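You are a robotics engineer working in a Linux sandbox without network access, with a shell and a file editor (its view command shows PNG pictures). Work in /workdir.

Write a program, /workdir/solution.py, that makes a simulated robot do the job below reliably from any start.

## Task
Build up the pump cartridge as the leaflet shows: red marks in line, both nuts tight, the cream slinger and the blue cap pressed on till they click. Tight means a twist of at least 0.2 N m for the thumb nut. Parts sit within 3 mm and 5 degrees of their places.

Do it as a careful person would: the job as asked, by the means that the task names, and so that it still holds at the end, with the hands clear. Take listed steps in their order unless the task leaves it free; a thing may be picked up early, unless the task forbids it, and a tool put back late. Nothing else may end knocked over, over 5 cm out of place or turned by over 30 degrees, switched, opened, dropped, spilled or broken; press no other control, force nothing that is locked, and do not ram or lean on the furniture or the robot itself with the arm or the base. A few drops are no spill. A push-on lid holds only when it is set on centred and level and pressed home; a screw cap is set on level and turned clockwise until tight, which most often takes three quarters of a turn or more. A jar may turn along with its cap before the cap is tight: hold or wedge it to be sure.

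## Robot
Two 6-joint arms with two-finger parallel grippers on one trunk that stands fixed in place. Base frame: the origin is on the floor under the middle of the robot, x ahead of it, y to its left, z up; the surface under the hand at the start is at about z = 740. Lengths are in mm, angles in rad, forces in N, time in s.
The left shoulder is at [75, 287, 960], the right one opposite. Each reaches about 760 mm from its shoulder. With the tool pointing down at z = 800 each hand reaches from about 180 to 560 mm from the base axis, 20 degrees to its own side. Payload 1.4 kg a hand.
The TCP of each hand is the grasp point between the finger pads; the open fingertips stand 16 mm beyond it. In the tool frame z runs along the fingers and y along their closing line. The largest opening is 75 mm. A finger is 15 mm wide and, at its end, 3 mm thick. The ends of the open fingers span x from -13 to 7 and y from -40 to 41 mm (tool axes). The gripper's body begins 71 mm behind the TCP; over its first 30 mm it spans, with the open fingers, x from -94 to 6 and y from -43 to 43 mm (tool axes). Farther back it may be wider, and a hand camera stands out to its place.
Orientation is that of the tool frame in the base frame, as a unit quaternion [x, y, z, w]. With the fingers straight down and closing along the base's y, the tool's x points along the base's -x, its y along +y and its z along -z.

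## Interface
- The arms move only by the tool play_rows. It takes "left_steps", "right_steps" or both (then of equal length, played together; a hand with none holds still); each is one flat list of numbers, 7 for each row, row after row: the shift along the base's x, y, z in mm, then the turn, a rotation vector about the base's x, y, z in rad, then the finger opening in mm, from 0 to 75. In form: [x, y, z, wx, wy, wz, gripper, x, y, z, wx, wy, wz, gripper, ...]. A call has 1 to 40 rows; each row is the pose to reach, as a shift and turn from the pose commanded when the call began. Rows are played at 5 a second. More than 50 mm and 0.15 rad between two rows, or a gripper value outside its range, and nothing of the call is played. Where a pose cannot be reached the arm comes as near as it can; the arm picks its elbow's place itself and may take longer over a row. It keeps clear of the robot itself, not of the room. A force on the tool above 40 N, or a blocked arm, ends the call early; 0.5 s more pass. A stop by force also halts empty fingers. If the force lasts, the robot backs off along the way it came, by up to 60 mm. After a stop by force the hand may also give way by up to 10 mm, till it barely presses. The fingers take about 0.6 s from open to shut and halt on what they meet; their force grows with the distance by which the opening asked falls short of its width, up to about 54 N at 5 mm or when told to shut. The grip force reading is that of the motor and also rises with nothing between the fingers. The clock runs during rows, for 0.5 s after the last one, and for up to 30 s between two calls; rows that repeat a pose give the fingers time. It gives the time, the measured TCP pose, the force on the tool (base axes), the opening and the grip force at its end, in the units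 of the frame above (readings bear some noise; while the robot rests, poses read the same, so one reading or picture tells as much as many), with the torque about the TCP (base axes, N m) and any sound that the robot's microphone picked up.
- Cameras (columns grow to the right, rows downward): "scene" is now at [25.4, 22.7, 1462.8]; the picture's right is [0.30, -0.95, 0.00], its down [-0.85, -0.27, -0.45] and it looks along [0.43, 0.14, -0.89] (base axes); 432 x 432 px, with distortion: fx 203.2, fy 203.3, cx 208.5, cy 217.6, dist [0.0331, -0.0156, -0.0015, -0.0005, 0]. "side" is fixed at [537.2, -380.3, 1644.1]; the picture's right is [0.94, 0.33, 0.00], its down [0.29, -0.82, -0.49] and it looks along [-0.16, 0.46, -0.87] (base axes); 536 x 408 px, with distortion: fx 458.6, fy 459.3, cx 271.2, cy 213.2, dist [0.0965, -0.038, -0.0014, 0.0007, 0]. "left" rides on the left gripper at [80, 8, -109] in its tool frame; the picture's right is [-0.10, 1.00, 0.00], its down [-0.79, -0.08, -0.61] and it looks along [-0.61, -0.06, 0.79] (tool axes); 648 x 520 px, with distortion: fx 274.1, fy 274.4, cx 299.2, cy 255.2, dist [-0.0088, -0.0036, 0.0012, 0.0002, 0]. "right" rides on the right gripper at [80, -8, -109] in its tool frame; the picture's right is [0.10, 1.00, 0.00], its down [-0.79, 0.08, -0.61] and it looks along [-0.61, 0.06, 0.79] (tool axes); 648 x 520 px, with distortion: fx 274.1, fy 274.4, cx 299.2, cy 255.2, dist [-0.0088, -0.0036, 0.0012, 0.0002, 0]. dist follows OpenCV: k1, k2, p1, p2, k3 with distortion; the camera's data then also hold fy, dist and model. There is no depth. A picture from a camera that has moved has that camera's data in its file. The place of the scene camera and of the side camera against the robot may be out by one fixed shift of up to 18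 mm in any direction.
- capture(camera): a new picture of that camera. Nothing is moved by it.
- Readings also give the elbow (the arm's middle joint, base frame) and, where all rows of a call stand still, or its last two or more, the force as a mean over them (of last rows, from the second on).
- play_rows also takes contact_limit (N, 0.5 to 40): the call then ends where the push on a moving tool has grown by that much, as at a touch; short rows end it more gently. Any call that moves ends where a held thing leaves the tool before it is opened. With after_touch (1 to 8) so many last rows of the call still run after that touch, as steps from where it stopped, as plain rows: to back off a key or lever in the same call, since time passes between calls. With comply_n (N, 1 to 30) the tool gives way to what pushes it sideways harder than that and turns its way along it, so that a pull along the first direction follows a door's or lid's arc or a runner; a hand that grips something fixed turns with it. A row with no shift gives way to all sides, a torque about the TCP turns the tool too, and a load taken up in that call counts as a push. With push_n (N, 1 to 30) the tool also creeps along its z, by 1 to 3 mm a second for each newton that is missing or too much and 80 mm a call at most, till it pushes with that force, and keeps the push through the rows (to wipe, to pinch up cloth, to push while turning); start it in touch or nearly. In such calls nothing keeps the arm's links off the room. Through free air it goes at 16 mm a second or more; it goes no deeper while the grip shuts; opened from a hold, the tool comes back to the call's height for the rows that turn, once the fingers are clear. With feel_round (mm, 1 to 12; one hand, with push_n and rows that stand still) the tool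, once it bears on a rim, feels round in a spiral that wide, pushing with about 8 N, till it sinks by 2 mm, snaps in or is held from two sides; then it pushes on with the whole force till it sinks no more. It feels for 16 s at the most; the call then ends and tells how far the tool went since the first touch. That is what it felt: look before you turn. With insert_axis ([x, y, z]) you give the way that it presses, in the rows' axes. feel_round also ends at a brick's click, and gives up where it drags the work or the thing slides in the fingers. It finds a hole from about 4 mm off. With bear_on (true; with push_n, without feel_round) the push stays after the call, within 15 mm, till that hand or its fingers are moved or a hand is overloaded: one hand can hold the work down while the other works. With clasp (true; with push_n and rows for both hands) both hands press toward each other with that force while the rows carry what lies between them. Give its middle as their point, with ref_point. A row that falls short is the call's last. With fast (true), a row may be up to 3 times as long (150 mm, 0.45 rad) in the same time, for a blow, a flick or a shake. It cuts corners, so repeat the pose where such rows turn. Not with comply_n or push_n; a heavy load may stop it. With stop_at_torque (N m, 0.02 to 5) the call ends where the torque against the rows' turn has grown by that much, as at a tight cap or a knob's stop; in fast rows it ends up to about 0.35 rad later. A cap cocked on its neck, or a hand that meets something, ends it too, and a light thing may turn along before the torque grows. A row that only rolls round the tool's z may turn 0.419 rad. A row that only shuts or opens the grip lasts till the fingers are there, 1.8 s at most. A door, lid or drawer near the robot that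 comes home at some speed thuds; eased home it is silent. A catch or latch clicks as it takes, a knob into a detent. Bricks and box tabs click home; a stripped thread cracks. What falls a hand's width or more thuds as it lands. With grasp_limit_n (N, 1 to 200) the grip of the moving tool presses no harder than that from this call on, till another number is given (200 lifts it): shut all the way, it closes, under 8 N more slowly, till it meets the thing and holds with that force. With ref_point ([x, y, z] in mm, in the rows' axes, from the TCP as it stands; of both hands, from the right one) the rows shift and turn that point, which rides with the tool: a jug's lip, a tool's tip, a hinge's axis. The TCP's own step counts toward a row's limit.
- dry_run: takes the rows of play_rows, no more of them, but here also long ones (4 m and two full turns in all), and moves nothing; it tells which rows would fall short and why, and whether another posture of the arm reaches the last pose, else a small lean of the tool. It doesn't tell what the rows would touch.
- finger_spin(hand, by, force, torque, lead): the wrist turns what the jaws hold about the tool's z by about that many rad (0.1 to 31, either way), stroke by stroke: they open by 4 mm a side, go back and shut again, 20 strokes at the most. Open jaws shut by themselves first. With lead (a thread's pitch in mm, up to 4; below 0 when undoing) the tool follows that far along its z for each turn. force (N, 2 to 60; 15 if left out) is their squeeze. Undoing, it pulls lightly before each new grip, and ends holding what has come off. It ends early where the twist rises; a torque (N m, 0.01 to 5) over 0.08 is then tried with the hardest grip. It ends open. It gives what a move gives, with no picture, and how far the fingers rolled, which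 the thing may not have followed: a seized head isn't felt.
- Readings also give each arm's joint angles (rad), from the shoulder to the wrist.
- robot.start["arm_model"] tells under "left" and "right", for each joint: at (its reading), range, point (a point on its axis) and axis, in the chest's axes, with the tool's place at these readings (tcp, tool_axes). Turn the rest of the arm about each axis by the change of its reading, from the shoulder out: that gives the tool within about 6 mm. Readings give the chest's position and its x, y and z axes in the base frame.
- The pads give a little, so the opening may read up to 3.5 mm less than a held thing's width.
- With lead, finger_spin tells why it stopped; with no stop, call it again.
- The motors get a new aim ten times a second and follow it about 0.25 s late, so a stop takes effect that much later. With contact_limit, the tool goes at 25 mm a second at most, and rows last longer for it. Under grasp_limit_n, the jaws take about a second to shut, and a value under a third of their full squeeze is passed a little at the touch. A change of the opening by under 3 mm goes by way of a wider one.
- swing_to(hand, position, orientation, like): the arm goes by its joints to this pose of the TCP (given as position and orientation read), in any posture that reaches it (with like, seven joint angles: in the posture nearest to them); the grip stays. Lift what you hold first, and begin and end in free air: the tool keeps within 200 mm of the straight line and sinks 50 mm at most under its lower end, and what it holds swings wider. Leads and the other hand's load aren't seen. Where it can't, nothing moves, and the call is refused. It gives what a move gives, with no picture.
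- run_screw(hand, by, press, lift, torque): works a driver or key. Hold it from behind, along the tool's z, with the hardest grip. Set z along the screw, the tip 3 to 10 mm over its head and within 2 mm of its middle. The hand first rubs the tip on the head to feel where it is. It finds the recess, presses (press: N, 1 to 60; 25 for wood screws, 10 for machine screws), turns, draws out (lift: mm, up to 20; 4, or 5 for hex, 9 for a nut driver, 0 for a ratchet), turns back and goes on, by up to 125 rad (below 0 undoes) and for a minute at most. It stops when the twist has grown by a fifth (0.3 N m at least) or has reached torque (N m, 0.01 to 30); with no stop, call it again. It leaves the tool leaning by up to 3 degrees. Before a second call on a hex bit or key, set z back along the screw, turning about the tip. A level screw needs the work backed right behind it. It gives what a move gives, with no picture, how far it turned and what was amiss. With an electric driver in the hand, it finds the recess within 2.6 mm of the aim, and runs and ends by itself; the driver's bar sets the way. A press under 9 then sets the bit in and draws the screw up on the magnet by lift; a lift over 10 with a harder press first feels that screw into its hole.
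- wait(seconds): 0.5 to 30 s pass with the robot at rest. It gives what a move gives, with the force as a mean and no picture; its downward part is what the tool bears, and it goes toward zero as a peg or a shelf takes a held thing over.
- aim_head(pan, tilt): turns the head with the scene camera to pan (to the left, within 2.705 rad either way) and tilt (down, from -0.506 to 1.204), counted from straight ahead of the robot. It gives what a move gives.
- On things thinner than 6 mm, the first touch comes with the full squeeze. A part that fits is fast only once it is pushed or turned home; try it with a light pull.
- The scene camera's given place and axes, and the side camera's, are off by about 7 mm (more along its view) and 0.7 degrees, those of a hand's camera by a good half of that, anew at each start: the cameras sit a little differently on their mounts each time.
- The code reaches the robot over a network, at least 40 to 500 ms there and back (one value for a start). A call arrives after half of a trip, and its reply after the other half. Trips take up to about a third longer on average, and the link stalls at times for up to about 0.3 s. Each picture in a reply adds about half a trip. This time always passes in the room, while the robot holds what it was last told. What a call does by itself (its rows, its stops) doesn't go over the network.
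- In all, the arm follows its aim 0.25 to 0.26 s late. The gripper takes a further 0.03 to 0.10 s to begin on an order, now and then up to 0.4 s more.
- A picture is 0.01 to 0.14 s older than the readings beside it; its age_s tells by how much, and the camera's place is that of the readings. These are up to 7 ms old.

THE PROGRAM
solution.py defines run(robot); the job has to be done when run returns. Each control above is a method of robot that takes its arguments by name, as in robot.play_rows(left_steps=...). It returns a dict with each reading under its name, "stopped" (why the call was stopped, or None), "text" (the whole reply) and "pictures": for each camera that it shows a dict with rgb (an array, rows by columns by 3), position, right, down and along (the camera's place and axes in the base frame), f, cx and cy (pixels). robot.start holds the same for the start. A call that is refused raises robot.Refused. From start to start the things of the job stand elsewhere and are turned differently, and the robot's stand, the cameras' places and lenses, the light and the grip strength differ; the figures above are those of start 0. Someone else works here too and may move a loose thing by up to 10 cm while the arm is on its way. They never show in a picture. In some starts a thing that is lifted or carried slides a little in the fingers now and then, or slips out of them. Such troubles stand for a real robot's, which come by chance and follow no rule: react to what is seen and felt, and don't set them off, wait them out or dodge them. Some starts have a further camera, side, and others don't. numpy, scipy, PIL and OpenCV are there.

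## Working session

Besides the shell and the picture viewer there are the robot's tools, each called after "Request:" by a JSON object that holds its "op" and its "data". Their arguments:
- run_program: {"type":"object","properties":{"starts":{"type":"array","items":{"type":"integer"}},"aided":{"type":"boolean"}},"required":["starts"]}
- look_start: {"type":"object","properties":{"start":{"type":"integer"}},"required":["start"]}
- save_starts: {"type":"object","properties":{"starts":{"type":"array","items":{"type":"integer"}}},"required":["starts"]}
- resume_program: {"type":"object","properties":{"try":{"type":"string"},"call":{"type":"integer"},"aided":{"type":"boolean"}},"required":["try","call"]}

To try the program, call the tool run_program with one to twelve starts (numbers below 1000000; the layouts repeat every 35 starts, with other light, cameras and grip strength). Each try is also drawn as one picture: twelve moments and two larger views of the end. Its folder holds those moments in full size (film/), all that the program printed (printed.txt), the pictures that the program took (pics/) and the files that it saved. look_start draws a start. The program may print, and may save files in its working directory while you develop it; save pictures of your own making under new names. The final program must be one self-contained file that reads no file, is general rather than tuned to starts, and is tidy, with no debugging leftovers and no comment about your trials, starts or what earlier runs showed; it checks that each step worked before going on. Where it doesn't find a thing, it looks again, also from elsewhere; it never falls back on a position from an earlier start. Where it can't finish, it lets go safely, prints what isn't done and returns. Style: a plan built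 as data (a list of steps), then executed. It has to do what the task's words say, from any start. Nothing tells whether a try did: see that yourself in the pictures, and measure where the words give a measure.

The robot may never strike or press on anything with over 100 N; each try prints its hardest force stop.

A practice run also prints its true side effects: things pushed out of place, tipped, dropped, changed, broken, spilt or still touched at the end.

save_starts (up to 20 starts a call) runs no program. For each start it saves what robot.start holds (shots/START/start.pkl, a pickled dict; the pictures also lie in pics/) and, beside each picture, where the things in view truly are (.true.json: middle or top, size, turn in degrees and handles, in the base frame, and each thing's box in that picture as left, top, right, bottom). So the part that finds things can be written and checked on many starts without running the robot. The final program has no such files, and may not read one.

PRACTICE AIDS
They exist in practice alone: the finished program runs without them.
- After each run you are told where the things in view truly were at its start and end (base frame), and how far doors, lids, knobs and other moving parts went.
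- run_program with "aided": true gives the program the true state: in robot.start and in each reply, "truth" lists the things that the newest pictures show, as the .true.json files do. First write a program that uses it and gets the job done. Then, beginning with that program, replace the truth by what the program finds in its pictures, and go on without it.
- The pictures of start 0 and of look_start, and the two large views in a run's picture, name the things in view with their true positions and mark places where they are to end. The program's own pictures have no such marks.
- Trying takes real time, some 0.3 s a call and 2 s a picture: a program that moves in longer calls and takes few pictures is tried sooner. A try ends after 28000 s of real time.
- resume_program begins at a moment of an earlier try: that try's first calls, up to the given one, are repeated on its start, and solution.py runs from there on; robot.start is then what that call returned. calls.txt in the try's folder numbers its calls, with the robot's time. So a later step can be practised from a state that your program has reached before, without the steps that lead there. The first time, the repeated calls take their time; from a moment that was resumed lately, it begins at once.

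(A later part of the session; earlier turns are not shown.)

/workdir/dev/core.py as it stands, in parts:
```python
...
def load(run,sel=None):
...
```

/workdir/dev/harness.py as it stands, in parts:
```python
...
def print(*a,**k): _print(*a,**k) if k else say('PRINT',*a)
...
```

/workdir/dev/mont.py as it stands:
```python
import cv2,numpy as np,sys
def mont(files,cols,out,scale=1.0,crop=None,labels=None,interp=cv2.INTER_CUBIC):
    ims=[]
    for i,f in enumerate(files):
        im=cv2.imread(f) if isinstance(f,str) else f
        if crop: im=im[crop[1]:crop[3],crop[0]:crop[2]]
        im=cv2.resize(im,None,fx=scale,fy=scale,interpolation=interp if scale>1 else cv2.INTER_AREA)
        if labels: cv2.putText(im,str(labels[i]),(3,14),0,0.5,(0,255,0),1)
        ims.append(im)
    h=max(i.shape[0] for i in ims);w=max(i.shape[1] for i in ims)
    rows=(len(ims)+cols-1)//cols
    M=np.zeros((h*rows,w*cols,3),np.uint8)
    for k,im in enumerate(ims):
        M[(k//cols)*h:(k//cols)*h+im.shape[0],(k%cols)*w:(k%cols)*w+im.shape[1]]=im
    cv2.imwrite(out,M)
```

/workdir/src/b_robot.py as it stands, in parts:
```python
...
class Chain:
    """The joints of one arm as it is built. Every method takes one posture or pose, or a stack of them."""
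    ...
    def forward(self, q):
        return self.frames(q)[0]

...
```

```bash
cd /workdir; cat > dev/sm.py <<'E'
import sys,glob,re,itertools
for pat in sys.argv[1:]:
  for d in sorted(glob.glob(f'/workdir/runs/{pat}')):
    out=[];last=''
    for l in open(d+'/log.txt'):
        n=l[:4].strip();t=l[5:].strip()
        if 'checkpoint' in t:
            m=re.search(r'checkpoint (\w+)',t);last=m[1]
            if last=='survey': out.append((n,'sv'))
            continue
        if 'torque grew' in t and '!!' in t: t='TQ'
        elif '!!' in t and 'left the tool' in t: t='SLIP'+('+thud' if 'thud' in t else '')
        elif 'left the tool' in t and 'PRINT' in t: continue
        elif '!!' in t: t='!'+re.sub(r"play_rows|None|heard: |[\[\]']|the commanded pose is now the measured one",'',t[2:]).strip()[:90]
        elif 'GAVE' in t or 'PRINT' in t: t=f'[{last}+]'+t.replace('PRINT trying again:','').replace('PRINT','').replace('the ','').replace('Trouble','')[:70]
        elif 'end real' in t: pass
        elif re.match(r'\w+(\.\w+)*(Error|Stopped|Trouble|TimeUp)',l): n='';t=l.strip()[:100]
        else: continue
        out.append((n,t))
    print('##',d.split('/')[-1],end=': ')
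    for t,g in itertools.groupby(out,key=lambda o:o[1]):
        g=list(g);print(g[0][0],t+(f' x{len(g)}' if len(g)>1 else ''),end='; ')
    print()
E
python dev/sm.py '028*13[5-9]' '028*140'
```

```text
## 028_start135: 45 sv; 65 !"left hand out of reach, approached as far as the arm can: row 35 (row 35: the arm would m; 67 [survey+] left arm fell short; 68 !"left hand out of reach, approached as far as the arm can: row 1 (row 1: the arm would mee; 68 [survey+] left arm fell short; 69 !"left hand out of reach, approached as far as the arm can: row 2 (row 2: the arm would mee; 69 [survey+] left arm fell short; 70 !"left hand out of reach, approached as far as the arm can: row 2 (row 2: the arm would mee; 70 [survey+]GAVE UP stand left arm fell short; 71 !"left hand out of reach, approached as far as the arm can: row 1 (row 1: the arm would mee; 71 [stand+] left arm fell short; 72 !"left hand out of reach, approached as far as the arm can: row 1 (row 1: the arm would mee; 72 [stand+] left arm fell short; 73 !"left hand out of reach, approached as far as the arm can: row 1 (row 1: the arm would mee; 73 [stand+] left arm fell short; 74 !"left hand out of reach, approached as far as the arm can: row 2 (row 2: the arm would mee; 74 [stand+]GAVE UP dowel pin Stopped('left arm fell short'); 75 !"left hand out of reach, approached as far as the arm can: row 1 (row 1: the arm would mee x2; 76 [1+] left arm fell short; 77 !"left hand out of reach, approached as far as the arm can: row 2 (row 2: the arm would mee; 77 [1+] left arm fell short; 78 !"left hand out of reach, approached as far as the arm can: row 1 (row 1: the arm would mee; 78 [1+] left arm fell short; 79 !"left hand out of reach, approached as far as the arm can: row 1 (row 1: the arm would mee; 79 [1+]GAVE UP dowel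 pin Stopped('left arm fell short'); 80 !"left hand out of reach, approached as far as the arm can: row 1 (row 1: the arm would mee x2; 81 [2+] left arm fell short; 89 [2+] fingers shut to 0.0 mm and missed thick stator ring; 95 !"left hand out of reach, approached as far as the arm can: row 18 (row 18: the arm would m; 95 [2+] left arm fell short; 226 SLIP+thud; 399 [12+] washer does not go home x2; 415 [12+] there is no place to put washer down; 435 [12+]GAVE UP washer ('no hand can get at it'); 458 [13+] no hand can get at it x2; 520 TQ x5; 545 SLIP; 551 TQ x8; 592 [14+] thumb nut does not come tight; 597 SLIP x2; 604 [14+]GAVE UP thumb nut Stopped('stopped in row 9 (left hand): held thing le; 650 [15+] thumb nut does not go in; 654 !left hand out of reach, approached as far as the arm can: row 3 (row 3: the arm would meet; 654 [15+] left arm fell short; 656 !left hand out of reach, approached as far as the arm can: row 2 (row 2: the arm would meet; 656 [15+] left arm fell short; 658 !left hand out of reach, approached as far as the arm can: row 2 (row 2: the arm would meet; 658 [15+]GAVE UP thumb nut Stopped('left arm fell short'); 660 !left hand out of reach, approached as far as the arm can: row 2 (row 2: the arm would meet; 735 !snap; 737 !"right hand out of reach, approached as far as the arm can: row 1 (row 1: the arm would me; 737 [17+] right arm fell short; 743 [17+] stand is not where it was; 750 SLIP; 819 !snap; 834 [17+]GAVE UP slinger ('slinger does not click'); 853 !snap; 854 !"right hand out of reach, approached as far as the arm can: row 1 (row 1: the arm would me; 854 [18+] right arm fell short; 867 !"right hand out of reach, approached as far as the arm can: row 1 (row 1: the arm would me; 867 [18+] right arm fell short; 870 !pop, pop; 874 !stopped in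 row 1 (right hand): the force on the tool passed its limit at 40 N (the reading; 874 [18+] stopped in row 1 (right hand): force on tool passed its limit at 40 N; 877 [18+]GAVE UP blue cap ('blue cap is not where it was'); 916 end real 3381s cpu 163s; 
## 028_start136: 33 [+] parts tray is not to be seen; 129 sv; 157 [stand+] dowel pin lies where it cannot be gripped; 213 !stopped in row 14 (left hand): the arm was blocked (hand on something outside);  stopped i; 213 [stand+] stopped in row 14 (left hand): arm was blocked (hand on something out; 280 [1+] stand is not where it was; 403 [6+] middle plate lies where it cannot be gripped x3; 427 [6+]GAVE UP middle plate ('middle plate lies where it cannot be gripped'); 433 end real 1264s cpu 144s; 
## 028_start137: 129 sv; 153 [1+] dowel pin is not where it was; 460 [9+] short vane does not go in; 575 [12+] no hand can get at it; 644 [14+] thumb nut does not go in; 691 TQ x6; 721 SLIP x3; 734 [14+]GAVE UP thumb nut Stopped('stopped in row 9 (left hand): held thing le; 789 [15+] thumb nut does not go in x3; 925 [15+]GAVE UP thumb nut ('thumb nut does not go in'); 1001 !snap; 1016 [17+] slinger does not click x3; 1043 [17+]GAVE UP slinger ('slinger does not click'); 1060 !snap; 1071 end real 4201s cpu 199s; 
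## 028_start138: 77 sv; 415 [13+] no hand can get at it x3; 421 [13+]GAVE UP washer ('no hand can get at it'); 465 [14+] thumb nut does not go in x2; 591 TQ x4; 611 SLIP; 617 TQ x4; 691 [15+] thumb nut does not go in x3; 835 TQ x8; 876 [15+]GAVE UP thumb nut ('thumb nut does not come tight'); 936 [17+] slinger does not go in x3; 1021 end real 4201s cpu 166s; 
## 028_start139: 57 sv; 110 [1+] dowel pin is not where it was; 162 [1+] fingers shut to 0.0 mm and missed dowel pin; 407 [9+] short vane lies where it cannot be gripped; 515 [10+] fingers shut to 8.1 mm and missed short vane; 578 [11+] end cover does not go in; 686 [14+] thumb nut does not go in x2; 812 TQ x11; 868 [14+] thumb nut does not come tight; 873 TQ x7; 909 [14+]GAVE UP thumb nut ('thumb nut does not come tight'); 962 TQ x6; 992 SLIP; 998 TQ x7; 1034 [15+] thumb nut does not come tight; 1039 SLIP; 1045 TQ x4; 1107 !snap; 1122 [17+] slinger does not click x3; 1150 [17+]GAVE UP slinger ('slinger does not click'); 1157 end real 4201s cpu 215s; 
## 028_start140: 73 sv; 195 !left hand out of reach, approached as far as the arm can: row 6 (row 6: the arm would meet; 195 [5+] left arm fell short; 236 [7+] thin stator ring is not where it was; 288 [9+] short vane lies where it cannot be gripped; 305 !right hand out of reach, approached as far as the arm can: row 3 (row 3: the arm would mee; 305 [9+] right arm fell short; 306 !right hand out of reach, approached as far as the arm can: row 1 (row 1: the arm would mee; 306 [9+] right arm fell short; 307 !right hand out of reach, approached as far as the arm can: row 1 (row 1: the arm would mee; 307 [9+]GAVE UP short vane Stopped('right arm fell short'); 308 !right hand out of reach, approached as far as the arm can: row 1 (row 1: the arm would mee; 308 [10+] right arm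 fell short; 309 !right hand out of reach, approached as far as the arm can: row 1 (row 1: the arm would mee; 309 [10+] right arm fell short; 310 !right hand out of reach, approached as far as the arm can: row 1 (row 1: the arm would mee; 310 [10+] right arm fell short; 311 !right hand out of reach, approached as far as the arm can: row 1 (row 1: the arm would mee; 311 [10+]GAVE UP short vane Stopped('right arm fell short'); 312 !left hand out of reach, approached as far as the arm can: row 1 (row 1: the arm would meet; 312 [11+] left arm fell short; 313 !left hand out of reach, approached as far as the arm can: row 1 (row 1: the arm would meet; 313 [11+] left arm fell short; 314 !left hand out of reach, approached as far as the arm can: row 1 (row 1: the arm would meet; 314 [11+] left arm fell short; 315 !left hand out of reach, approached as far as the arm can: row 1 (row 1: the arm would meet; 315 [11+]GAVE UP end cover Stopped('left arm fell short'); 316 !left hand out of reach, approached as far as the arm can: row 1 (row 1: the arm would meet; 316 [11+] left arm fell short; 317 !left hand out of reach, approached as far as the arm can: row 1 (row 1: the arm would meet; 317 [11+] left arm fell short; 318 !left hand out of reach, approached as far as the arm can: row 1 (row 1: the arm would meet; 318 [11+] left arm fell short; 319 !left hand out of reach, approached as far as the arm can: row 1 (row 1: the arm would meet; 319 end real 1177s cpu 112s; 
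```

```bash
cd /workdir; cat src/h_hands.py; cat src/i_grips.py; cat src/b_robot.py
```

```text
# ---------------------------------------------------------------- moving the arms

STIFFNESS = np.array([80.0, 80, 80, 12, 10, 10])  # N m for each rad that a joint is held off its aim
FRICTION = np.array([4, 9, -13, 9, 5, 6]) * 1e-3  # how far an aim may lead its joint before that moves
SHAKE = np.outer(np.r_[np.linspace(2.6, 0.9, 10) * (-1) ** np.arange(10), 0, 0], FRICTION)


class Trouble(Exception):
    """Something did not go as planned."""


class Stopped(Trouble):
    """A move ended early."""


class Hand(Arm):
    """An arm that can be moved. `goal` is the posture it was last sent to."""

    def __init__(self, world, name):
        super().__init__(world, name)
        self.goal, self.command, self.asked, self.width = self.q, pose(), WIDEST, 0.0
        self.bias, self.push = np.zeros(6), np.zeros(6)

    def read(self, reply):
        """Take in a reply. The tool's pose is given more finely than the joints, so it sharpens them."""
        q = np.delete(reply[self.name + "_joint angles"], 2)
        T = self.chain.forward(q)
        R = Rotation.from_quat(reply[self.name + "_orientation"]).as_matrix()
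        weights = np.repeat([1 / 0.08, 1 / 0.0008], 3)
        rest = np.r_[reply[self.name + "_position"] - T[:3, 3], rotvec(R @ T[:3, :3].T)] * weights
        J = self.chain.jacobian(q) * weights[:, None]
        self.moved(q + np.linalg.solve(J.T @ J + np.eye(6) / 0.0005 ** 2, J.T @ rest), reply[self.name + "_opening"])
        self.force, self.torque = (np.array(reply[self.name + key]) for key in ("_force", "_wrist_torque"))

    def stay(self):
        """Take the pose that the arm has come to as the commanded one."""
        self.goal, self.command = self.q, self.chain.forward(self.q)
        self.bias, self.push = np.zeros(6), np.zeros(6)

    def aim(self, q):
        """The pose that the soft joints must be told so that they come to q, bear their load and push as wanted."""
        load = self.chain.weight(q, self.held) - self.chain.weight(q)
        push = (self.push * np.repeat([1e-3, 1], 3)) @ self.chain.jacobian(q)
        T = self.chain.forward(np.clip(q + (push - load) / STIFFNESS, *(Chain.RANGE + (0.01, -0.01)).T))
        return pose(T[..., :3, 3] + self.bias[:3], rot(self.bias[3:]) @ T[..., :3, :3])

    def play(self, postures, opening=None, **options):
        """Go through the postures, one row each (more where a step is long)."""
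        world, postures = self.world, np.array(postures)
        if np.isnan(postures).any():
            raise Trouble(f"the {self.name} arm does not reach that far")
        self.asked = self.asked if opening is None else float(np.clip(opening, 0, WIDEST))
        poses = []
        for A, B in pairwise([self.command, *self.aim(postures)]):
            d = untwist(inv(A) @ B) / (3 if options.get("fast") else 1)
            count = 1 + int(max(norm(d[:3]) / 48, norm(d[3:]) / 0.146))
            poses += list(between(A, B, np.arange(1, count + 1) / count))
        for first in range(0, len(poses), 40):
            some, C = poses[first:first + 40], self.command
            rows = [(*(T[:3, 3] - C[:3, 3]), *rotvec(T[:3, :3] @ C[:3, :3].T), self.asked) for T in some]
            reply = world.robot.play_rows(**{self.name + "_steps": np.ravel(rows).tolist()}, **options)
            for arm in world.arms:
                arm.read(reply)
            self.command = some[-1]
            world.clicks += "click" in reply["text"]
            if reply["stopped"] or "out of reach" in reply["text"]:
                for arm in world.arms:
                    arm.stay()
                raise Stopped(reply["stopped"] or f"the {self.name} arm fell short")
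        self.goal = postures[-1]

    def paced(self, waypoints, pace):
        """Rows along a path of postures, at most `pace` mm apart, easing in and out."""
        dense = np.vstack([np.linspace(a, b, 16) for a, b in pairwise(waypoints)])
        T = self.chain.forward(dense)
        steps = np.maximum(norm(np.diff(T[:, :3, 3], axis=0), axis=1) / pace,
                           norm(rotvec((inv(T[:-1]) @ T[1:])[:, :3, :3]), axis=1) / 0.14)
        way = np.r_[0, np.cumsum(steps + 1e-9)]
        k = np.arange(int(way[-1]) + 3)
        ease = np.cumsum(np.minimum.reduce([(k + 1) / 2, (len(k) - k) / 3, np.ones(len(k))]))
        return np.transpose([np.interp(ease / ease[-1] * way[-1], way, joint) for joint in dense.T])

    def straight(self, *poses, pace=25.0):
        """Rows that take the tool along straight lines through the poses."""
        corners = [self.forward(self.goal), *poses]
        q = self.inverse(np.concatenate([between(A, B, np.linspace(0, 1, 7)) for A, B in pairwise(corners)]))
        if self.chain.room(q).min() < -0.02:
            raise Trouble(f"the {self.name} arm cannot go straight there")
        return self.paced(q, pace)

    def line(self, *poses, pace=25.0, opening=None):
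        self.play(self.straight(*poses, pace=pace), opening)

    def shake(self, rows, opening=None):
        """Play rows, then shake the joints free of their friction."""
        self.play([*rows, *(rows[-1] + SHAKE)], opening)

    def settle(self, rows, opening=None):
        """Play and shake in free air, and note how far from their aim the joints come to rest."""
        self.shake(rows, opening)
        J = self.chain.jacobian(self.q)
        off, usual = J @ (self.goal - self.q), np.repeat([1.2, 0.006], 3)
        self.bias = self.bias + np.clip(off - 0.75 * np.clip(off, -usual, usual), -4 * usual, 4 * usual)

    def way_to(self, q, opening=None):
        """Rows through free air to a posture. The other arm makes way if it has to."""
        other = self.world.other(self)
        for posture in [other.goal] + [rest_posture(other), RAISED_POSTURE] * (not other.held):
            if mutual_gap(self, q, other, posture, not other.held) > (-5 if other.held else 12):
                other.withdraw(posture)
                path = route(self, self.goal, q, max(self.opening, opening or 0))
                if path is not None:
                    return self.paced(path, 36 if self.held else 46)
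        raise Trouble(f"the {self.name} arm has no free way")

    def travel(self, q, opening=None):
        self.play([*self.way_to(q, opening), q], opening)

    def withdraw(self, q=None):
        """Go to a posture of rest."""
        q = rest_posture(self) if q is None else q
        if norm(q - self.goal) > 0.1:
            path = route(self, self.goal, q, self.opening)
            if path is None and q is RAISED_POSTURE:
                raise Trouble(f"the {self.name} arm is hemmed in")
            self.withdraw(RAISED_POSTURE) if path is None else self.play(self.paced(path, 46))

    def back_off(self):
        """Leave a tight place, straight up or backwards, whichever way has more room."""
        world, T = self.world, self.T
        self.goal, self.push = self.q, np.zeros(6)
        if free_gap(self, self.q, self.opening) > 15:
            return
        over_stand = world.things and norm(world.stand.centre - T[:3, 3]) < 110
        ends = [raised(T, max(CLEAR_HEIGHT + 20 - T[2, 3], 20) if over_stand else 40)]
        ends += [T @ pose(-back * Z) for back in ((20,) if self.held else (50,))]
        ends = [end for end in ends if self.chain.room(self.inverse(end)) > 0][:1 if self.held else 2]
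        bodies = [*world.bodies(self.held), world.other(self).body]
        if ends:
            self.line(max(ends, key=lambda end: hand_gap(between(T, end, np.linspace(0.1, 1, 8)), self.opening,
                                                         self.opening, bodies).sum()), pace=8)

    def make_room(self, point):
        """Withdraw if the empty hand is near a place where the other one is to work."""
        if not self.held and norm(self.T[:3, 3] - point) < 230:
            self.withdraw()

    def grip(self, opening):
        """Move the fingers alone, and give them time."""
        self.play([self.goal] * 4, opening)

    def look(self):
        picture = Picture(self.world.robot.capture(camera=self.name)["pictures"][self.name])
        picture.arm, picture.postures = self, [(arm.q, arm.opening) for arm in self.world.arms]
        self.world.place(picture, self)
        return picture

    def look_at(self, points, elevation, **wishes):
        """Go where the camera sees the points, and take a picture; None where there is no such place."""
        for q in viewpoints(self, points, elevation, **wishes)[:4]:
            path = route(self, self.goal, q, self.opening)
            if path is not None:
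                self.play([*self.paced(path, 46), q, q])
                return self.look()
        return None


# ---------------------------------------------------------------- choosing grips

STANDOFF = 45.0
LEAST_GAP = 1.0
LEANS = np.r_[angles(48), -np.array([41, 48, 49.5, 51, 54, 55.5, 57.5]) * DEG]  # finest for the farthest reach


@dataclass
class Grips:
    """Ways to hold a thing: the tool's poses in the thing's frame, with the width, the opening and the cost of each."""

    G: np.ndarray
    width: np.ndarray
    opening: np.ndarray
    cost: np.ndarray

    def __getitem__(self, k):
        return Grips(self.G[k], self.width[k], self.opening[k], self.cost[k])

    def best(self, count=1):
        order = np.argsort(self.cost)[:count]
        return self[order[np.isfinite(self.cost[order])]]

    def turned(self, kind):
        """The same grips on each side of the thing that is alike."""
        count = len(kind.symmetries)
        return Grips((kind.symmetries[:, None] @ self.G).reshape(-1, 4, 4),
                     *(np.tile(values, count) for values in (self.width, self.opening, self.cost)))

    def __len__(self):
        return len(self.cost)


@lru_cache(None)
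def grips_of(kind):
    found = []
    for across, width, middle, cost in kind.pinches:
        along = X if across[2] else -Z
        square = pose(middle, np.c_[np.cross(across, along), across, along])
        G = (square @ turn(Z, angles(2))[:, None] @ turn(Y, LEANS) @ pose(-PAD)).reshape(-1, 4, 4)
        fits, roomy = (hand_distance(apply(inv(G), kind.shape.cloud), width, width + more).min(1) > -0.5 for more in (6, 16))
        found += [(grip, width, min(width + (16 if wide else 7), WIDEST), cost) for grip, wide in zip(G[fits], roomy[fits])]
    return Grips(*(np.array(column, float) for column in zip(*found))).turned(kind)


def posture_cost(arm, poses, opening):
    """How awkward it is for the arm to go through each set of poses (endless where it can't)."""
    cost, far_links = np.zeros(len(opening)), link_balls(arm.world.other(arm), RAISED_POSTURE)
    for T in poses:
        some = np.flatnonzero(np.isfinite(cost))
        q = arm.inverse(T[some])
        room = arm.chain.room(q)
        able = room > 0.03
        cost[some[~able]] = np.inf
        some, q = some[able], q[able]
        gap = np.minimum(arm_gap(arm, q, opening[some]), ball_gap(hand_balls(arm, q, 40), far_links) - 35)
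        awkward = 3 * np.maximum(0.25 - room[able], 0) + np.where(gap > 0, np.maximum(10 - gap, 0) / 20, np.inf)
        cost[some] = np.maximum(cost[some], awkward)
    return cost


def gap_cost(gap, least=LEAST_GAP):
    return np.where(gap > least, 0.1 * np.maximum(4.5 - gap, 0) ** 2, np.inf)


def picking(arm, thing, T):
    """The grips of a thing that lies at T, at what they cost this arm."""
    grips, bodies = grips_of(thing.kind), arm.world.obstacles(thing)
    tools = T @ grips.G
    back, opening = tools @ pose(-STANDOFF * Z), grips.opening.copy()
    lean = np.pi - tilt_of(tools)
    cost = grips.cost + np.where(lean < 1.3, 0.3 * lean, np.inf)
    some = np.flatnonzero(np.isfinite(cost))
    cost[some] += posture_cost(arm, [tools[some], back[some], raised(tools[some], 30)], opening[some])
    some = np.flatnonzero(np.isfinite(cost))
    some = some[hand_gap(back[some], opening[some], opening[some], bodies) > 4]
    gap = np.zeros(len(cost))
    gap[some] = hand_gap(tools[some], grips.width[some], opening[some], bodies)
    tight = some[gap[some] < LEAST_GAP]
    opening[tight], cost[tight] = grips.width[tight] + 7, cost[tight] + 0.6
    gap[tight] = hand_gap(tools[tight], grips.width[tight], opening[tight], bodies)
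    return Grips(grips.G, grips.width, opening, cost + gap_cost(gap))


def placing(arm, grips, thing, seat, lowest, highest, lean_cost=1.0, least=0.0):
    """The grips at what they cost this arm for lowering a thing from one height over its seat to another."""
    tools, opening = seat @ grips.G, np.minimum(grips.width + 5, WIDEST)
    lean = np.pi - tilt_of(tools)
    cost = grips.cost + np.where(lean < 1.6, lean_cost * lean * (1 + lean), np.inf)
    some = np.flatnonzero(np.isfinite(cost))
    cost[some] += posture_cost(arm, [raised(tools[some], h) for h in (lowest, highest)], opening[some])
    gap, bodies = np.where(np.isfinite(cost), 5.0, least), arm.world.obstacles(thing)
    for height in lowest + np.array([0, 7, 15, 28, 45]):
        some = np.flatnonzero(gap > least)
        gap[some] = np.minimum(gap[some], hand_gap(raised(tools[some], height), grips.width[some], opening[some], bodies))
    return Grips(grips.G, grips.width, grips.opening, cost + gap_cost(gap, least))


def on_any_side(grips, kind):
    """The cost of each grip when the thing may be put down with any of its like sides forward."""
    count = len(kind.symmetries)
    return np.tile(grips.cost.reshape(count, -1).min(0), count)


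@dataclass
class Meeting:
    """Where one hand passes a thing to the other: the giver's posture and the taker's grip."""

    cost: float
    q: np.ndarray = None
    grip: Grips = None


def meeting(giver, held, wanted, count=2500):
    """The best way to pass a thing from the giver's grip into one of the wanted grips of the other hand."""
    taker = giver.world.other(giver)
    tools, opening = inv(held.G) @ wanted.G, np.minimum(wanted.width + 12, wanted.opening)
    bulk = HAND_BALLS[HAND_BALLS[:, 2] < -30]
    own = spread(bulk, held.width + 12), bulk[:, 3]
    some = np.flatnonzero(np.isfinite(wanted.cost))
    some = some[ball_gap((apply(tools[some], spread(bulk, opening[some])), bulk[:, 3]), own) > 5]
    some = some[np.argsort(wanted.cost[some] + tools[some, 2, 2])][:400]
    fingers = [(gripper(round(width)), pose()) for width in (held.width, min(held.width + 8, WIDEST))]
    gap = np.minimum.reduce([hand_gap(pose(ahead * Z) @ tools[some] @ pose(-back * Z), wanted.width[some], opening[some],
                                      fingers, floor=-np.inf) for ahead, back in ((0, 0), (10, 0), (0, 10))])
    cost = wanted.cost[some] + 2 * gap_cost(gap - 0.5)
    keep = np.argsort(cost)[:min(60, np.isfinite(cost).sum())]
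    if len(keep) == 0:
        return Meeting(np.inf)
    pick = RANDOM.choice(keep, count)
    some, cost = some[pick], cost[pick]
    side = giver.chain.side
    yaw, pitch, spin = RANDOM.uniform((-110, -10, -180), (10, 100, 180), (count, 3)).T * DEG
    place = RANDOM.uniform((330, -110, 830), (480, 110, 990), (count, 3))
    T = pose(place) @ turn(Z, side * yaw) @ turn(Y, -pitch) @ DOWN @ turn(Z, spin)
    pairs = [(T, T @ tools[some]), (T @ pose(-STANDOFF * Z), T @ tools[some] @ pose(-STANDOFF * Z))]
    cost = cost + (place[:, 2] - 830) / 150
    for one, other in pairs:
        able = np.flatnonzero(np.isfinite(cost))
        q, p = giver.inverse(one[able]), taker.inverse(other[able])
        room = np.minimum(giver.chain.room(q), taker.chain.room(p))
        cost[able] += np.where(room > 0.06, 2 * np.maximum(0.3 - room, 0), np.inf)
        able, q, p = able[room > 0.06], q[room > 0.06], p[room > 0.06]
        gaps = [mutual_gap(giver, q, taker, p, False)]
        for arm, posture in ((giver, q), (taker, p)):
            gaps += [arm_gap(arm, posture, 40), body_gap(hand_balls(arm, posture, 40), arm.world.obstacles()) - 25]
        cost[able[np.minimum.reduce(gaps) < 5]] = np.inf
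    k = cost.argmin()
    grip = Grips(wanted.G[some[k]], wanted.width[some[k]], opening[some[k]], cost[k])
    return Meeting(cost[k], giver.inverse(T[k]), grip)


def stroke(arm, nut):
    """The longest clockwise turn that the arm can give a nut in one grip: its worth, that grip and the angle."""
    grips = placing(arm, grips_of(NUT), nut, nut.T, 0, 30, 3)
    cost = np.where(grips.width > 20, grips.cost, np.inf).reshape(ROUND, -1)
    q = arm.inverse(nut.T @ grips.G).reshape(ROUND, -1, 6)
    worst, best = cost, (-np.inf, None, 0)
    step_cost = np.where(norm(q - np.roll(q, 1, 0), axis=2) < 0.7, np.roll(cost, 1, 0), np.inf)
    for count in range(1, 13):
        worst = np.maximum(worst, np.roll(step_cost, count - 1, 0))
        best = max(best, (3 * np.log(count) - worst.min(), grips[worst.argmin()], angles(ROUND)[count]),
                   key=lambda option: option[0])
    return best


# ---------------------------------------------------------------- the robot's build

TABLE = 740.0
CLEAR_HEIGHT = TABLE + 135
TIP = 16.0
PAD = np.array([0.8, 0, TIP - 4])
DOWN = turn(Y, np.pi)
WIDEST = 75.0
CAMERA = np.array([80.0, 7.8, -109.0])
CAMERA_BOX = [(70, -118), (91, -102), (107, -122), (86, -138)]
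MID_POSTURE = np.array([0.4, 0.5, 1.5, 0.9, 1.57, 0.0])

# Cuts through a finger: z, its back and front along x, its inside and outside along y from the half opening.
FINGER = [(TIP, -5.4, 7, -0.1, 2.85), (-10.8, -28.5, 7, 0.6, 7.65), (-35, -50.2, 7, 2.25, 17.5), (-54, -90, 7, 4, 25),
          (-66, -94, 7, 4, 25)]
GRIPPER_BODY = [Solid(oblong(102, 86, x=-43), -101, -64), Solid(circle(62, x=-44), -190, -101)]
BASE_PLATE = Shape(Solid(oblong(336, 886), 790, 860))
WALL = Shape(Solid(oblong(2400, 400, y=-200), 700, 1700))


def finger(side, opening):
    """The solids of one finger, from its tip up."""
    cuts = [(z, oblong(front - back, outside - inside, 0, (front + back) / 2, side * (opening + inside + outside) / 2))
            for z, back, front, inside, outside in FINGER]
    return [Solid(low, z0, z1, top=high, soft=0.05) for (z1, high), (z0, low) in zip(cuts, cuts[1:])]


@lru_cache(64)
def gripper(opening):
    return Shape(*finger(1, opening), *finger(-1, opening), *GRIPPER_BODY)


class Fingertips(Shape):
    """The fingers' ends as the hand's own camera sees them: dark shapes with nothing but an outline."""

    def __init__(self, opening):
        super().__init__(*finger(1, opening)[:2], *finger(-1, opening)[:2])
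        for solid in self.solids:
            solid.sharp[:] = False

    def edges(self, eye):
        edges = super().edges(eye)
        return edges[(edges[:, 6] % 4 == SIDE) | (edges[:, 2] == TIP)]


class Chain:
    """The joints of one arm as it is built. Every method takes one posture or pose, or a stack of them."""

    RANGE = np.array([[-2.583, 3.019], [-1.536, 2.059], [0.035, 3.054], [-1.536, 1.536], [0.035, 3.107],
                      [-2.059, 2.059]])

    def __init__(self, side):
        self.side = side
        self.points = np.array([[x, side * 300, z] for x, z in
                                ((60, 919), (80, 960), (80, 1224), (20, 1469), (20, 1543), (20, 1543))], float)
        self.axes = np.array([-side * Z, Y, Y, Y, -side * X, Y])
        self.tool = pose((64, side * 133.7, 1543)) @ turn(X, side * np.pi / 2)
        along = unit(np.array([-0.6094, -side * 0.0597, 0.7906]))
        right = unit(np.cross(along, Z))
        self.mount = pose(CAMERA * (1, side, 1), np.c_[right, np.cross(along, right), along])

    def frames(self, q):
        """The tool's pose, and a point on each joint's axis with that axis."""
        T, points, axes = pose(np.zeros(np.shape(q)[:-1] + (3,))), [], []
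        for k, (point, axis) in enumerate(zip(self.points, self.axes)):
            points.append(T[..., :3, :3] @ point + T[..., :3, 3])
            axes.append(T[..., :3, :3] @ axis)
            joint = turn(axis, q[..., k])
            joint[..., :3, 3] = point - joint[..., :3, :3] @ point
            T = T @ joint
        return T @ self.tool, np.stack(points, -2), np.stack(axes, -2)

    def forward(self, q):
        return self.frames(q)[0]

    def inverse(self, T):
        """The posture for a pose of the tool; not a number where the arm is too short."""
        s, x, z = self.side, T[..., :3, 0], T[..., :3, 2]
        wrist = T[..., :3, 3] - 166.3 * z - 44 * x - (60, s * 300, 960)
        out = unit(wrist * (1, 1, 0))
        across = np.cross(Z, out)
        pitch = np.arctan2((z * out).sum(-1), z[..., 2]) % (2 * np.pi)
        u, v = (wrist * out).sum(-1) - 20 - 74 * np.sin(pitch), wrist[..., 2] - 74 * np.cos(pitch)
        upper, fore = 264, np.hypot(60, 245)
        cos = (u * u + v * v - upper ** 2 - fore ** 2) / (2 * upper * fore)
        bend = np.arccos(np.where(np.abs(cos) < 0.99, cos, np.nan))
        shoulder = np.arctan2(u, v) - np.arctan2(fore * np.sin(bend), upper + fore * cos)
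        elbow = bend + np.arctan2(60, 245)
        level = out * np.cos(pitch)[..., None] - Z * np.sin(pitch)[..., None]
        return np.stack([-s * np.arctan2(out[..., 1], out[..., 0]), shoulder, elbow, pitch - shoulder - elbow,
                         np.arccos(np.clip(-s * (z * across).sum(-1), -1, 1)),
                         np.arctan2(-s * (np.cross(level, x) * z).sum(-1), (level * x).sum(-1))], -1)

    def room(self, q):
        """How far a posture is from the nearest end of a joint's travel, or from a straight elbow or wrist."""
        ends = np.minimum(q - self.RANGE[:, 0], self.RANGE[:, 1] - q).min(-1)
        return np.nan_to_num(np.minimum.reduce([ends, q[..., 2] - 0.38, 1.35 - np.abs(q[..., 4] - np.pi / 2)]), nan=-1)

    def jacobian(self, q):
        """How the tool shifts and turns, in the base's axes, with each joint."""
        T, points, axes = self.frames(q)
        return np.swapaxes(np.concatenate([np.cross(axes, T[..., None, :3, 3] - points), axes], -1), -1, -2)

    def weight(self, q, held=None):
        """The torque (N m) that the arm's own weight and that of a held thing put on each joint."""
        T, points, axes = self.frames(q)
        p = np.moveaxis(points, -2, 0)
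        masses = [(1, 1.47, (p[1] + p[2]) / 2), (2, 0.98, (p[2] + p[3]) / 2), (3, 0.47, 0.2 * p[3] + 0.8 * p[4]),
                  (5, 1.1, p[4] + T[..., :3, :3] @ (6, 0, 67))]
        if held:
            masses.append((5, held.kind.mass, T[..., :3, :] @ held.local @ (*held.shape.centre, 1)))
        lever = sum(mass * (centre[..., None, :] - points) * (np.arange(6) <= joint)[:, None]
                    for joint, mass, centre in masses)
        return (lever[..., 0] * axes[..., 1] - lever[..., 1] * axes[..., 0]) * 9.81e-3
```

```bash
cd /workdir; cat src/g_clear.py; grep -ho "the arm would [a-z ]*" runs/028*/log.txt | sort | uniq -c
```

```text
# ---------------------------------------------------------------- keeping clear

RANDOM = np.random.default_rng(0)
RAISED_POSTURE = np.array([0, -0.5, 1.5, 1.3, 1.57, 0])
CUTS = np.array(FINGER)[::-1].T

# Balls as x, y, z, radius, and the share of the opening by which they move along y.
HAND_CORNERS = np.array([(*corner, -1 if corner[2] == TIP else 1, side / 2) for side in (1, -1)
                         for solid in finger(side, 0) for corner in solid.high]
                        + [(*corner, 3, 0) for corner in GRIPPER_BODY[0].corners]
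                        + [(x, y, z, 1, 0) for x, z in CAMERA_BOX for y in (-21, 0, 21)]
                        + [(88, y, -120, 13, 0) for y in (-9, 9)] + [(x, 0, -120, 13, 0) for x in (10, 35, 60)]
                        + [(-44, 0, -130, 45, 0)])
HAND_BALLS = np.array([(x, side * y, z, radius, side * share) for side in (1, -1) for x, y, z, radius, share in (
    (-2, 1.5, 8, 11, 0.5), (-9, 4, -11, 21, 0.5), (-22, 9, -37, 31, 0.5), (-60, 12, -58, 32, 0.5),
    (-18, 16, -80, 38, 0), (-68, 16, -80, 38, 0))] + [(88, 0, -120, 29, 0), (38, 0, -118, 28, 0), (-44, 0, -128, 44, 0)])
COLUMNS = np.array([(60, y, z, 62) for y in (300, -300) for z in (880, 950)] + [(0, 0, z, 55) for z in range(900, 1500, 80)])


def spread(balls, opening):
    """The middles of the balls for an opening, or for each of many."""
    return balls[:, :3] + np.multiply.outer(np.multiply.outer(opening, balls[:, 4]), Y)


def box_distance(*outside):
    outside = np.stack(np.broadcast_arrays(*outside))
    return np.sqrt((np.maximum(outside, 0) ** 2).sum(0)) + np.minimum(outside.max(0), 0)


def hand_distance(points, shut, wide):
    """How far points in the tool's frame are from a hand whose fingers move between two openings."""
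    x, y, z = points[..., 0], np.abs(points[..., 1]), points[..., 2]
    back, inside, outside = (np.interp(z, CUTS[0], CUTS[k]) for k in (1, 3, 4))
    fingers = box_distance(np.maximum(0.76 * (back - x), x - 7),
                           np.maximum(shut / 2 + inside - y, y - wide / 2 - outside), np.maximum(z - TIP, -70 - z))
    return np.minimum(fingers, np.maximum.reduce([np.abs(x + 43) - 54, y - 46, np.abs(z + 127) - 66]))


def hand_gap(tools, shut, wide, bodies, most=5.0, floor=TABLE):
    """The least gap, counted up to `most`, between the hand at each of the poses and the table or the bodies."""
    shut, wide = (np.broadcast_to(opening, len(tools)) for opening in (shut, wide))
    corners = apply(tools, spread(HAND_CORNERS, wide))
    gap = (corners[..., 2] - floor - HAND_CORNERS[:, 3]).min(1, initial=most)
    for shape, T in bodies:
        balls = apply(inv(T) @ tools, spread(HAND_BALLS, wide))
        rough = shape.hull.distance(balls.reshape(-1, 3)).reshape(balls.shape[:2]) - HAND_BALLS[:, 3]
        close = np.flatnonzero((rough.min(1) < most + 8) & (gap > -2))
        for some in np.split(close, range(100, len(close), 100)) if len(close) else ():
            faces = shape.distance(apply(inv(T), corners[some]), 50) - HAND_CORNERS[:, 3]
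            edges = hand_distance(apply(inv(tools[some]) @ T, shape.cloud), shut[some, None], wide[some, None])
            gap[some] = np.minimum.reduce([gap[some], faces.min(1), edges.min(1)])
    return gap


def link_balls(arm, q):
    """Balls round the upper arm (three), the forearm (three) and the wrist (two), for each posture."""
    p = np.moveaxis(arm.chain.frames(q)[1], -2, 0)
    middles = [p[k] + share * (p[k + 1] - p[k]) for k, share in
               ((1, 0.35), (1, 0.68), (1, 1), (2, 0.25), (2, 0.5), (2, 0.75), (3, 0), (3, 1))]
    return np.stack(middles, -2), np.array([45, 45, 65, 70, 62, 55, 58, 58])


def hand_balls(arm, q, opening):
    balls = HAND_BALLS
    if arm.held:
        size, centre = arm.held.kind.size, arm.held.shape.centre
        counts = np.ceil(size / 27).astype(int)
        middles = centre + ((np.array(list(np.ndindex(*counts))) + 0.5) / counts - 0.5) * size
        balls = np.r_[balls, [(*middle, norm(size / counts) / 2, 0) for middle in apply(arm.held.local, middles)]]
    return apply(arm.forward(q), spread(balls, opening)), balls[:, 3]


def ball_gap(one, other):
    """The least gap between two sets of balls, for each posture."""
    gaps = norm(one[0][..., :, None, :] - other[0][..., None, :, :], axis=-1) - one[1][:, None] - other[1]
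    return gaps.min((-1, -2))


def body_gap(balls, bodies):
    """The least gap between balls and the table or the hulls of bodies, for each posture."""
    points = balls[0].reshape(-1, 3)
    distance = np.min([points[:, 2] - TABLE] + [shape.hull.distance(apply(inv(T), points)) for shape, T in bodies], 0)
    return (distance.reshape(balls[0].shape[:-1]) - balls[1]).min(-1)


def arm_gap(arm, q, opening):
    """How far the arm's links keep from the room, and its hand from the robot's trunk and its own arm."""
    links, sizes = link_balls(arm, q)
    tools = arm.chain.forward(q)
    hand = apply(tools, spread(HAND_CORNERS, opening)), HAND_CORNERS[:, 3]
    return np.minimum.reduce([
        body_gap((links[..., 1:, :], sizes[1:]), arm.world.obstacles()),
        body_gap((hand[0] + 50 * Z, hand[1] + 5), [(BASE_PLATE, flat(0, 0, 50))]),
        ball_gap(hand, (COLUMNS[:, :3], COLUMNS[:, 3] + 8)),
        ball_gap((links[..., 3:, :], sizes[3:]), (COLUMNS[:, :3], COLUMNS[:, 3])),
        ball_gap(hand, (links[..., :5, :], sizes[:5])),
        ball_gap((links, sizes), (COLUMNS[4:, :3], COLUMNS[4:, 3]))])


def mutual_gap(arm, q, other, p, hands=True):
    """How far one arm at q keeps from the other at p; the hands may be left to a finer test."""
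    links, far_links = link_balls(arm, q), link_balls(other, p)
    hand, far_hand = hand_balls(arm, q, arm.opening), hand_balls(other, p, other.opening)
    gaps = [ball_gap(links, far_links) - 35, ball_gap(links, far_hand) - 20, ball_gap(hand, far_links) - 20]
    return np.minimum.reduce(gaps + [ball_gap(hand, far_hand)] * hands)


def free_gap(arm, q, opening):
    """How much air there is round the whole arm and what it holds."""
    other = arm.world.other(arm)
    return np.minimum.reduce([arm_gap(arm, q, opening) + 12, mutual_gap(arm, q, other, other.q),
                              body_gap(hand_balls(arm, q, opening), arm.world.obstacles())])


def rest_posture(arm):
    return arm.chain.inverse(flat(300, arm.chain.side * 285, 960) @ DOWN)


def route(arm, start, goal, opening):
    """Postures that lead from one posture to another through free air, or None."""
    def ways_out(q):
        T = arm.forward(q)
        inward = unit((arm.chain.points[0] - T[:3, 3]) * (1, 1, 0))
        return arm.inverse(np.array([raised(T, 50), shifted(T, 110 * Z + 30 * inward), T @ pose(-70 * Z),
                                     shifted(T, 110 * Z + 50 * X), shifted(T, 50 * Z + 110 * inward)]))

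    def is_free(q):
        wanted = np.min([least - 3 + 30 * norm(q - end, axis=1) for end, least in ends], axis=0, initial=22)
        return free_gap(arm, q, opening) > wanted

    ends = [(q, free_gap(arm, q, opening)) for q in (start, goal)]
    rest, halfway = rest_posture(arm), (start + goal) / 2
    shares = RANDOM.uniform(0, 1, (14, 6)) ** (2, 0.4, 0.4, 1, 1, 2)
    stops = np.vstack([ways_out(start), ways_out(goal), rest, halfway + shares * (rest - (0, 0.1, 0.2, 0.2, 0, 0) - halfway)])
    for count in (0, 200):
        more = RANDOM.choice([start, goal, RAISED_POSTURE], count) + RANDOM.normal(0, 1, (count, 6)) * RANDOM.uniform(0.1, 0.5, (count, 1))
        stops = np.r_[stops, more][arm.chain.room(np.r_[stops, more]) > 0]
        nodes = np.vstack([start, goal, stops[is_free(stops)]])
        lengths, open_legs = cdist(nodes, nodes) + 0.2, set()
        for _ in range(400):
            before, path = dijkstra(lengths, indices=1, return_predecessors=True)[1], [0]
            if before[0] < 0:
                break
            while path[-1] != 1:
                path.append(before[path[-1]])
            for a, b in pairwise(path):
                if (a, b) not in open_legs and not is_free(np.linspace(nodes[a], nodes[b], 1 + int(14 * lengths[a, b]))).all():
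                    lengths[a, b] = lengths[b, a] = 0
                    break
                open_legs.add((a, b))
            else:
                return nodes[path]
    return None


def viewpoints(arm, points, elevation, taken=(), shun=(), floor=TABLE):
    """Postures from which the arm's camera has a near and open view of some points, the best first.

    The view should rise at about `elevation` degrees and differ from the eyes taken so far. The hand stays above
    `floor`, and the arm keeps clear of the other one in each of the postures to shun.
    """
    world, count, target, mount = arm.world, 4000, np.mean(points, 0), arm.chain.mount
    other = world.other(arm)
    yaw, pitch, roll = RANDOM.uniform((-150, -55, -45), (150, 100, 45), (count, 3)).T * DEG
    distance = 120 + 260 * RANDOM.uniform(0, 1, count) ** 2 + 1.5 * norm(points - target, axis=1).max()
    rays = unit(RANDOM.uniform((-0.75, -0.8, 1), (0.75, 0.1, 1), (count, 3))) @ mount[:3, :3].T
    turns = turn(Z, yaw) @ turn(Y, -pitch) @ turn(X, roll) @ DOWN
    tools = pose(target) @ turns @ pose(-mount[:3, 3] - distance[:, None] * rays)
    q, back = arm.inverse(tools), -(turns[:, :3, :3] @ rays[..., None])[..., 0]
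    cost = distance / 70 + 2 * np.abs(np.arcsin(back[:, 2]) - elevation * DEG) + 0.3 * norm(q - arm.q, axis=1)
    for eye in taken:
        cost += 3 * np.maximum(back @ unit(eye - target) - 0.3, 0)
    seen = apply(inv(tools @ mount), points)
    framed = np.all(np.abs(seen[..., :2]) < (1, 0.86) * seen[..., 2:], axis=(1, 2))
    some = np.flatnonzero((arm.chain.room(q) > 0.08) & framed & (tools[:, 2, 3] > floor + TIP))
    some = some[np.argsort(cost[some])]
    covered = gripper(round(arm.opening)).hides(apply(inv(tools[some]), points).reshape(-1, 3), mount[:3, 3], 4)
    some = some[~covered.reshape(len(some), len(points)).any(1)]
    some = some[free_gap(arm, q[some], arm.opening) > 18]
    for posture in shun:
        some = some[mutual_gap(arm, q[some], other, posture) > 18]
    some = some[:30]
    screens = [other.body] + [body for body in near(world.bodies(other.held), target, 80) if body[0].radius > 50]
    for k in some:
        eye = target + distance[k] * back[k]
        hidden = [shape.hides(apply(inv(T), points), apply(inv(T), eye), -1) for shape, T in screens]
        cost[k] += 4 * np.any(hidden, axis=0).mean()
    return q[some[np.argsort(cost[some])]]
     21 the arm would meet the other arm
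     19 the arm would meet the robot
```

```bash
cd /workdir; cat > dev/t25.py <<'E'
import sys;sys.path.insert(0,'/workdir/dev')
from core import *
import glob,re
np.set_printoptions(suppress=True,precision=2,linewidth=200)
for d in sorted(glob.glob('/workdir/runs/0*')):
    if not os.path.exists(d+'/calls.pkl') or not os.path.exists(d+'/log.txt'): continue
    L=[l for l in open(d+'/log.txt') if 'would meet' in l and '!!' in l]
    if not L: continue
    C=pickle.load(open(d+'/calls.pkl','rb'));prev=-9
    for l in L:
        n=int(l[:4])
        if n-prev>2:
            last={}
            for c in C:
                if c[0]<=n: last[c[1]]=c
            print(d[-12:],n,re.findall(r'(left|right) hand.*would meet ([^;]*); short by ([^)]*)',l)[0])
            for k,c in last.items():
                ch=Chain(1 if k=='left' else -1);print('     ',k[0],c[3],ch.forward(c[3])[:3,3].round())
        prev=n
E
python dev/t25.py
```

```text
028_start130 1077 ('left', 'the other arm', '4.0 mm and 0.017 rad')
      r [ 0.8   0.84  1.34  0.06  0.54 -0.52] [360. 199. 902.]
      l [ 0.31 -0.04  2.36  0.82  1.6   1.8 ] [278. 191. 860.]
028_start135 65 ('left', "the robot's body", '5.0 mm and 0.0 rad')
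      r [0.05 0.06 1.85 1.24 1.57 0.04] [ 300. -285.  958.]
      l [ 0.56  0.35  2.34  0.41  1.29 -1.02] [276. 155. 769.]
028_start135 68 ('left', "the robot's body", '7.0 mm and 0.017 rad')
      r [0.05 0.06 1.85 1.24 1.57 0.04] [ 300. -285.  958.]
      l [ 0.57  0.34  2.35  0.41  1.3  -1.01] [271. 154. 769.]
028_start135 95 ('left', "the robot's body", '10.0 mm and 0.122 rad')
      r [0.05 0.06 1.85 1.24 1.57 0.04] [ 300. -285.  958.]
      l [-0.48  0.07  2.67 -0.3   2.18 -0.04] [272. 521. 833.]
028_start135 654 ('left', 'the other arm', '25.0 mm and 0.087 rad')
      r [ 1.14  0.92  0.76  1.08  1.27 -0.86] [269. 202. 916.]
      l [ 0.02 -0.04  1.77  1.26  1.57  0.04] [ 312.  293. 1000.]
028_start135 737 ('right', "the robot's body", '5.0 mm and 0.017 rad')
      r [1.26 0.68 1.36 0.72 2.02 0.96] [251. 162. 876.]
      l [-0.32  0.66  1.99  0.95  0.77  1.42] [369. 245. 842.]
028_start135 854 ('right', "the robot's body", '14.0 mm and 0.035 rad')
      r [ 1.29  0.81  1.17  1.07  1.55 -1.83] [235. 164. 863.]
      l [-0.18 -0.22  2.87 -0.32  0.57 -0.9 ] [330. 225. 878.]
028_start135 867 ('right', "the robot's body", '20.0 mm and 0.052 rad')
      r [ 1.29  0.81  1.15  1.08  1.55 -1.82] [234. 164. 863.]
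      l [-0.34  0.38  2.09  0.77  0.67 -0.59] [345. 278. 859.]
028_start140 195 ('left', 'the other arm', '4.0 mm and 0.0 rad')
      r [0.06 0.06 1.85 1.23 1.57 0.06] [ 302. -282.  959.]
      l [ 1.11  1.05  0.92  0.96  1.45 -0.6 ] [ 295. -157.  807.]
028_start140 305 ('right', 'the other arm', '8.0 mm and 0.052 rad')
      r [0.86 0.31 2.   0.99 2.04 1.41] [ 269. -113.  852.]
      l [0.5  0.54 1.51 1.12 1.58 1.76] [395.  69. 885.]
```

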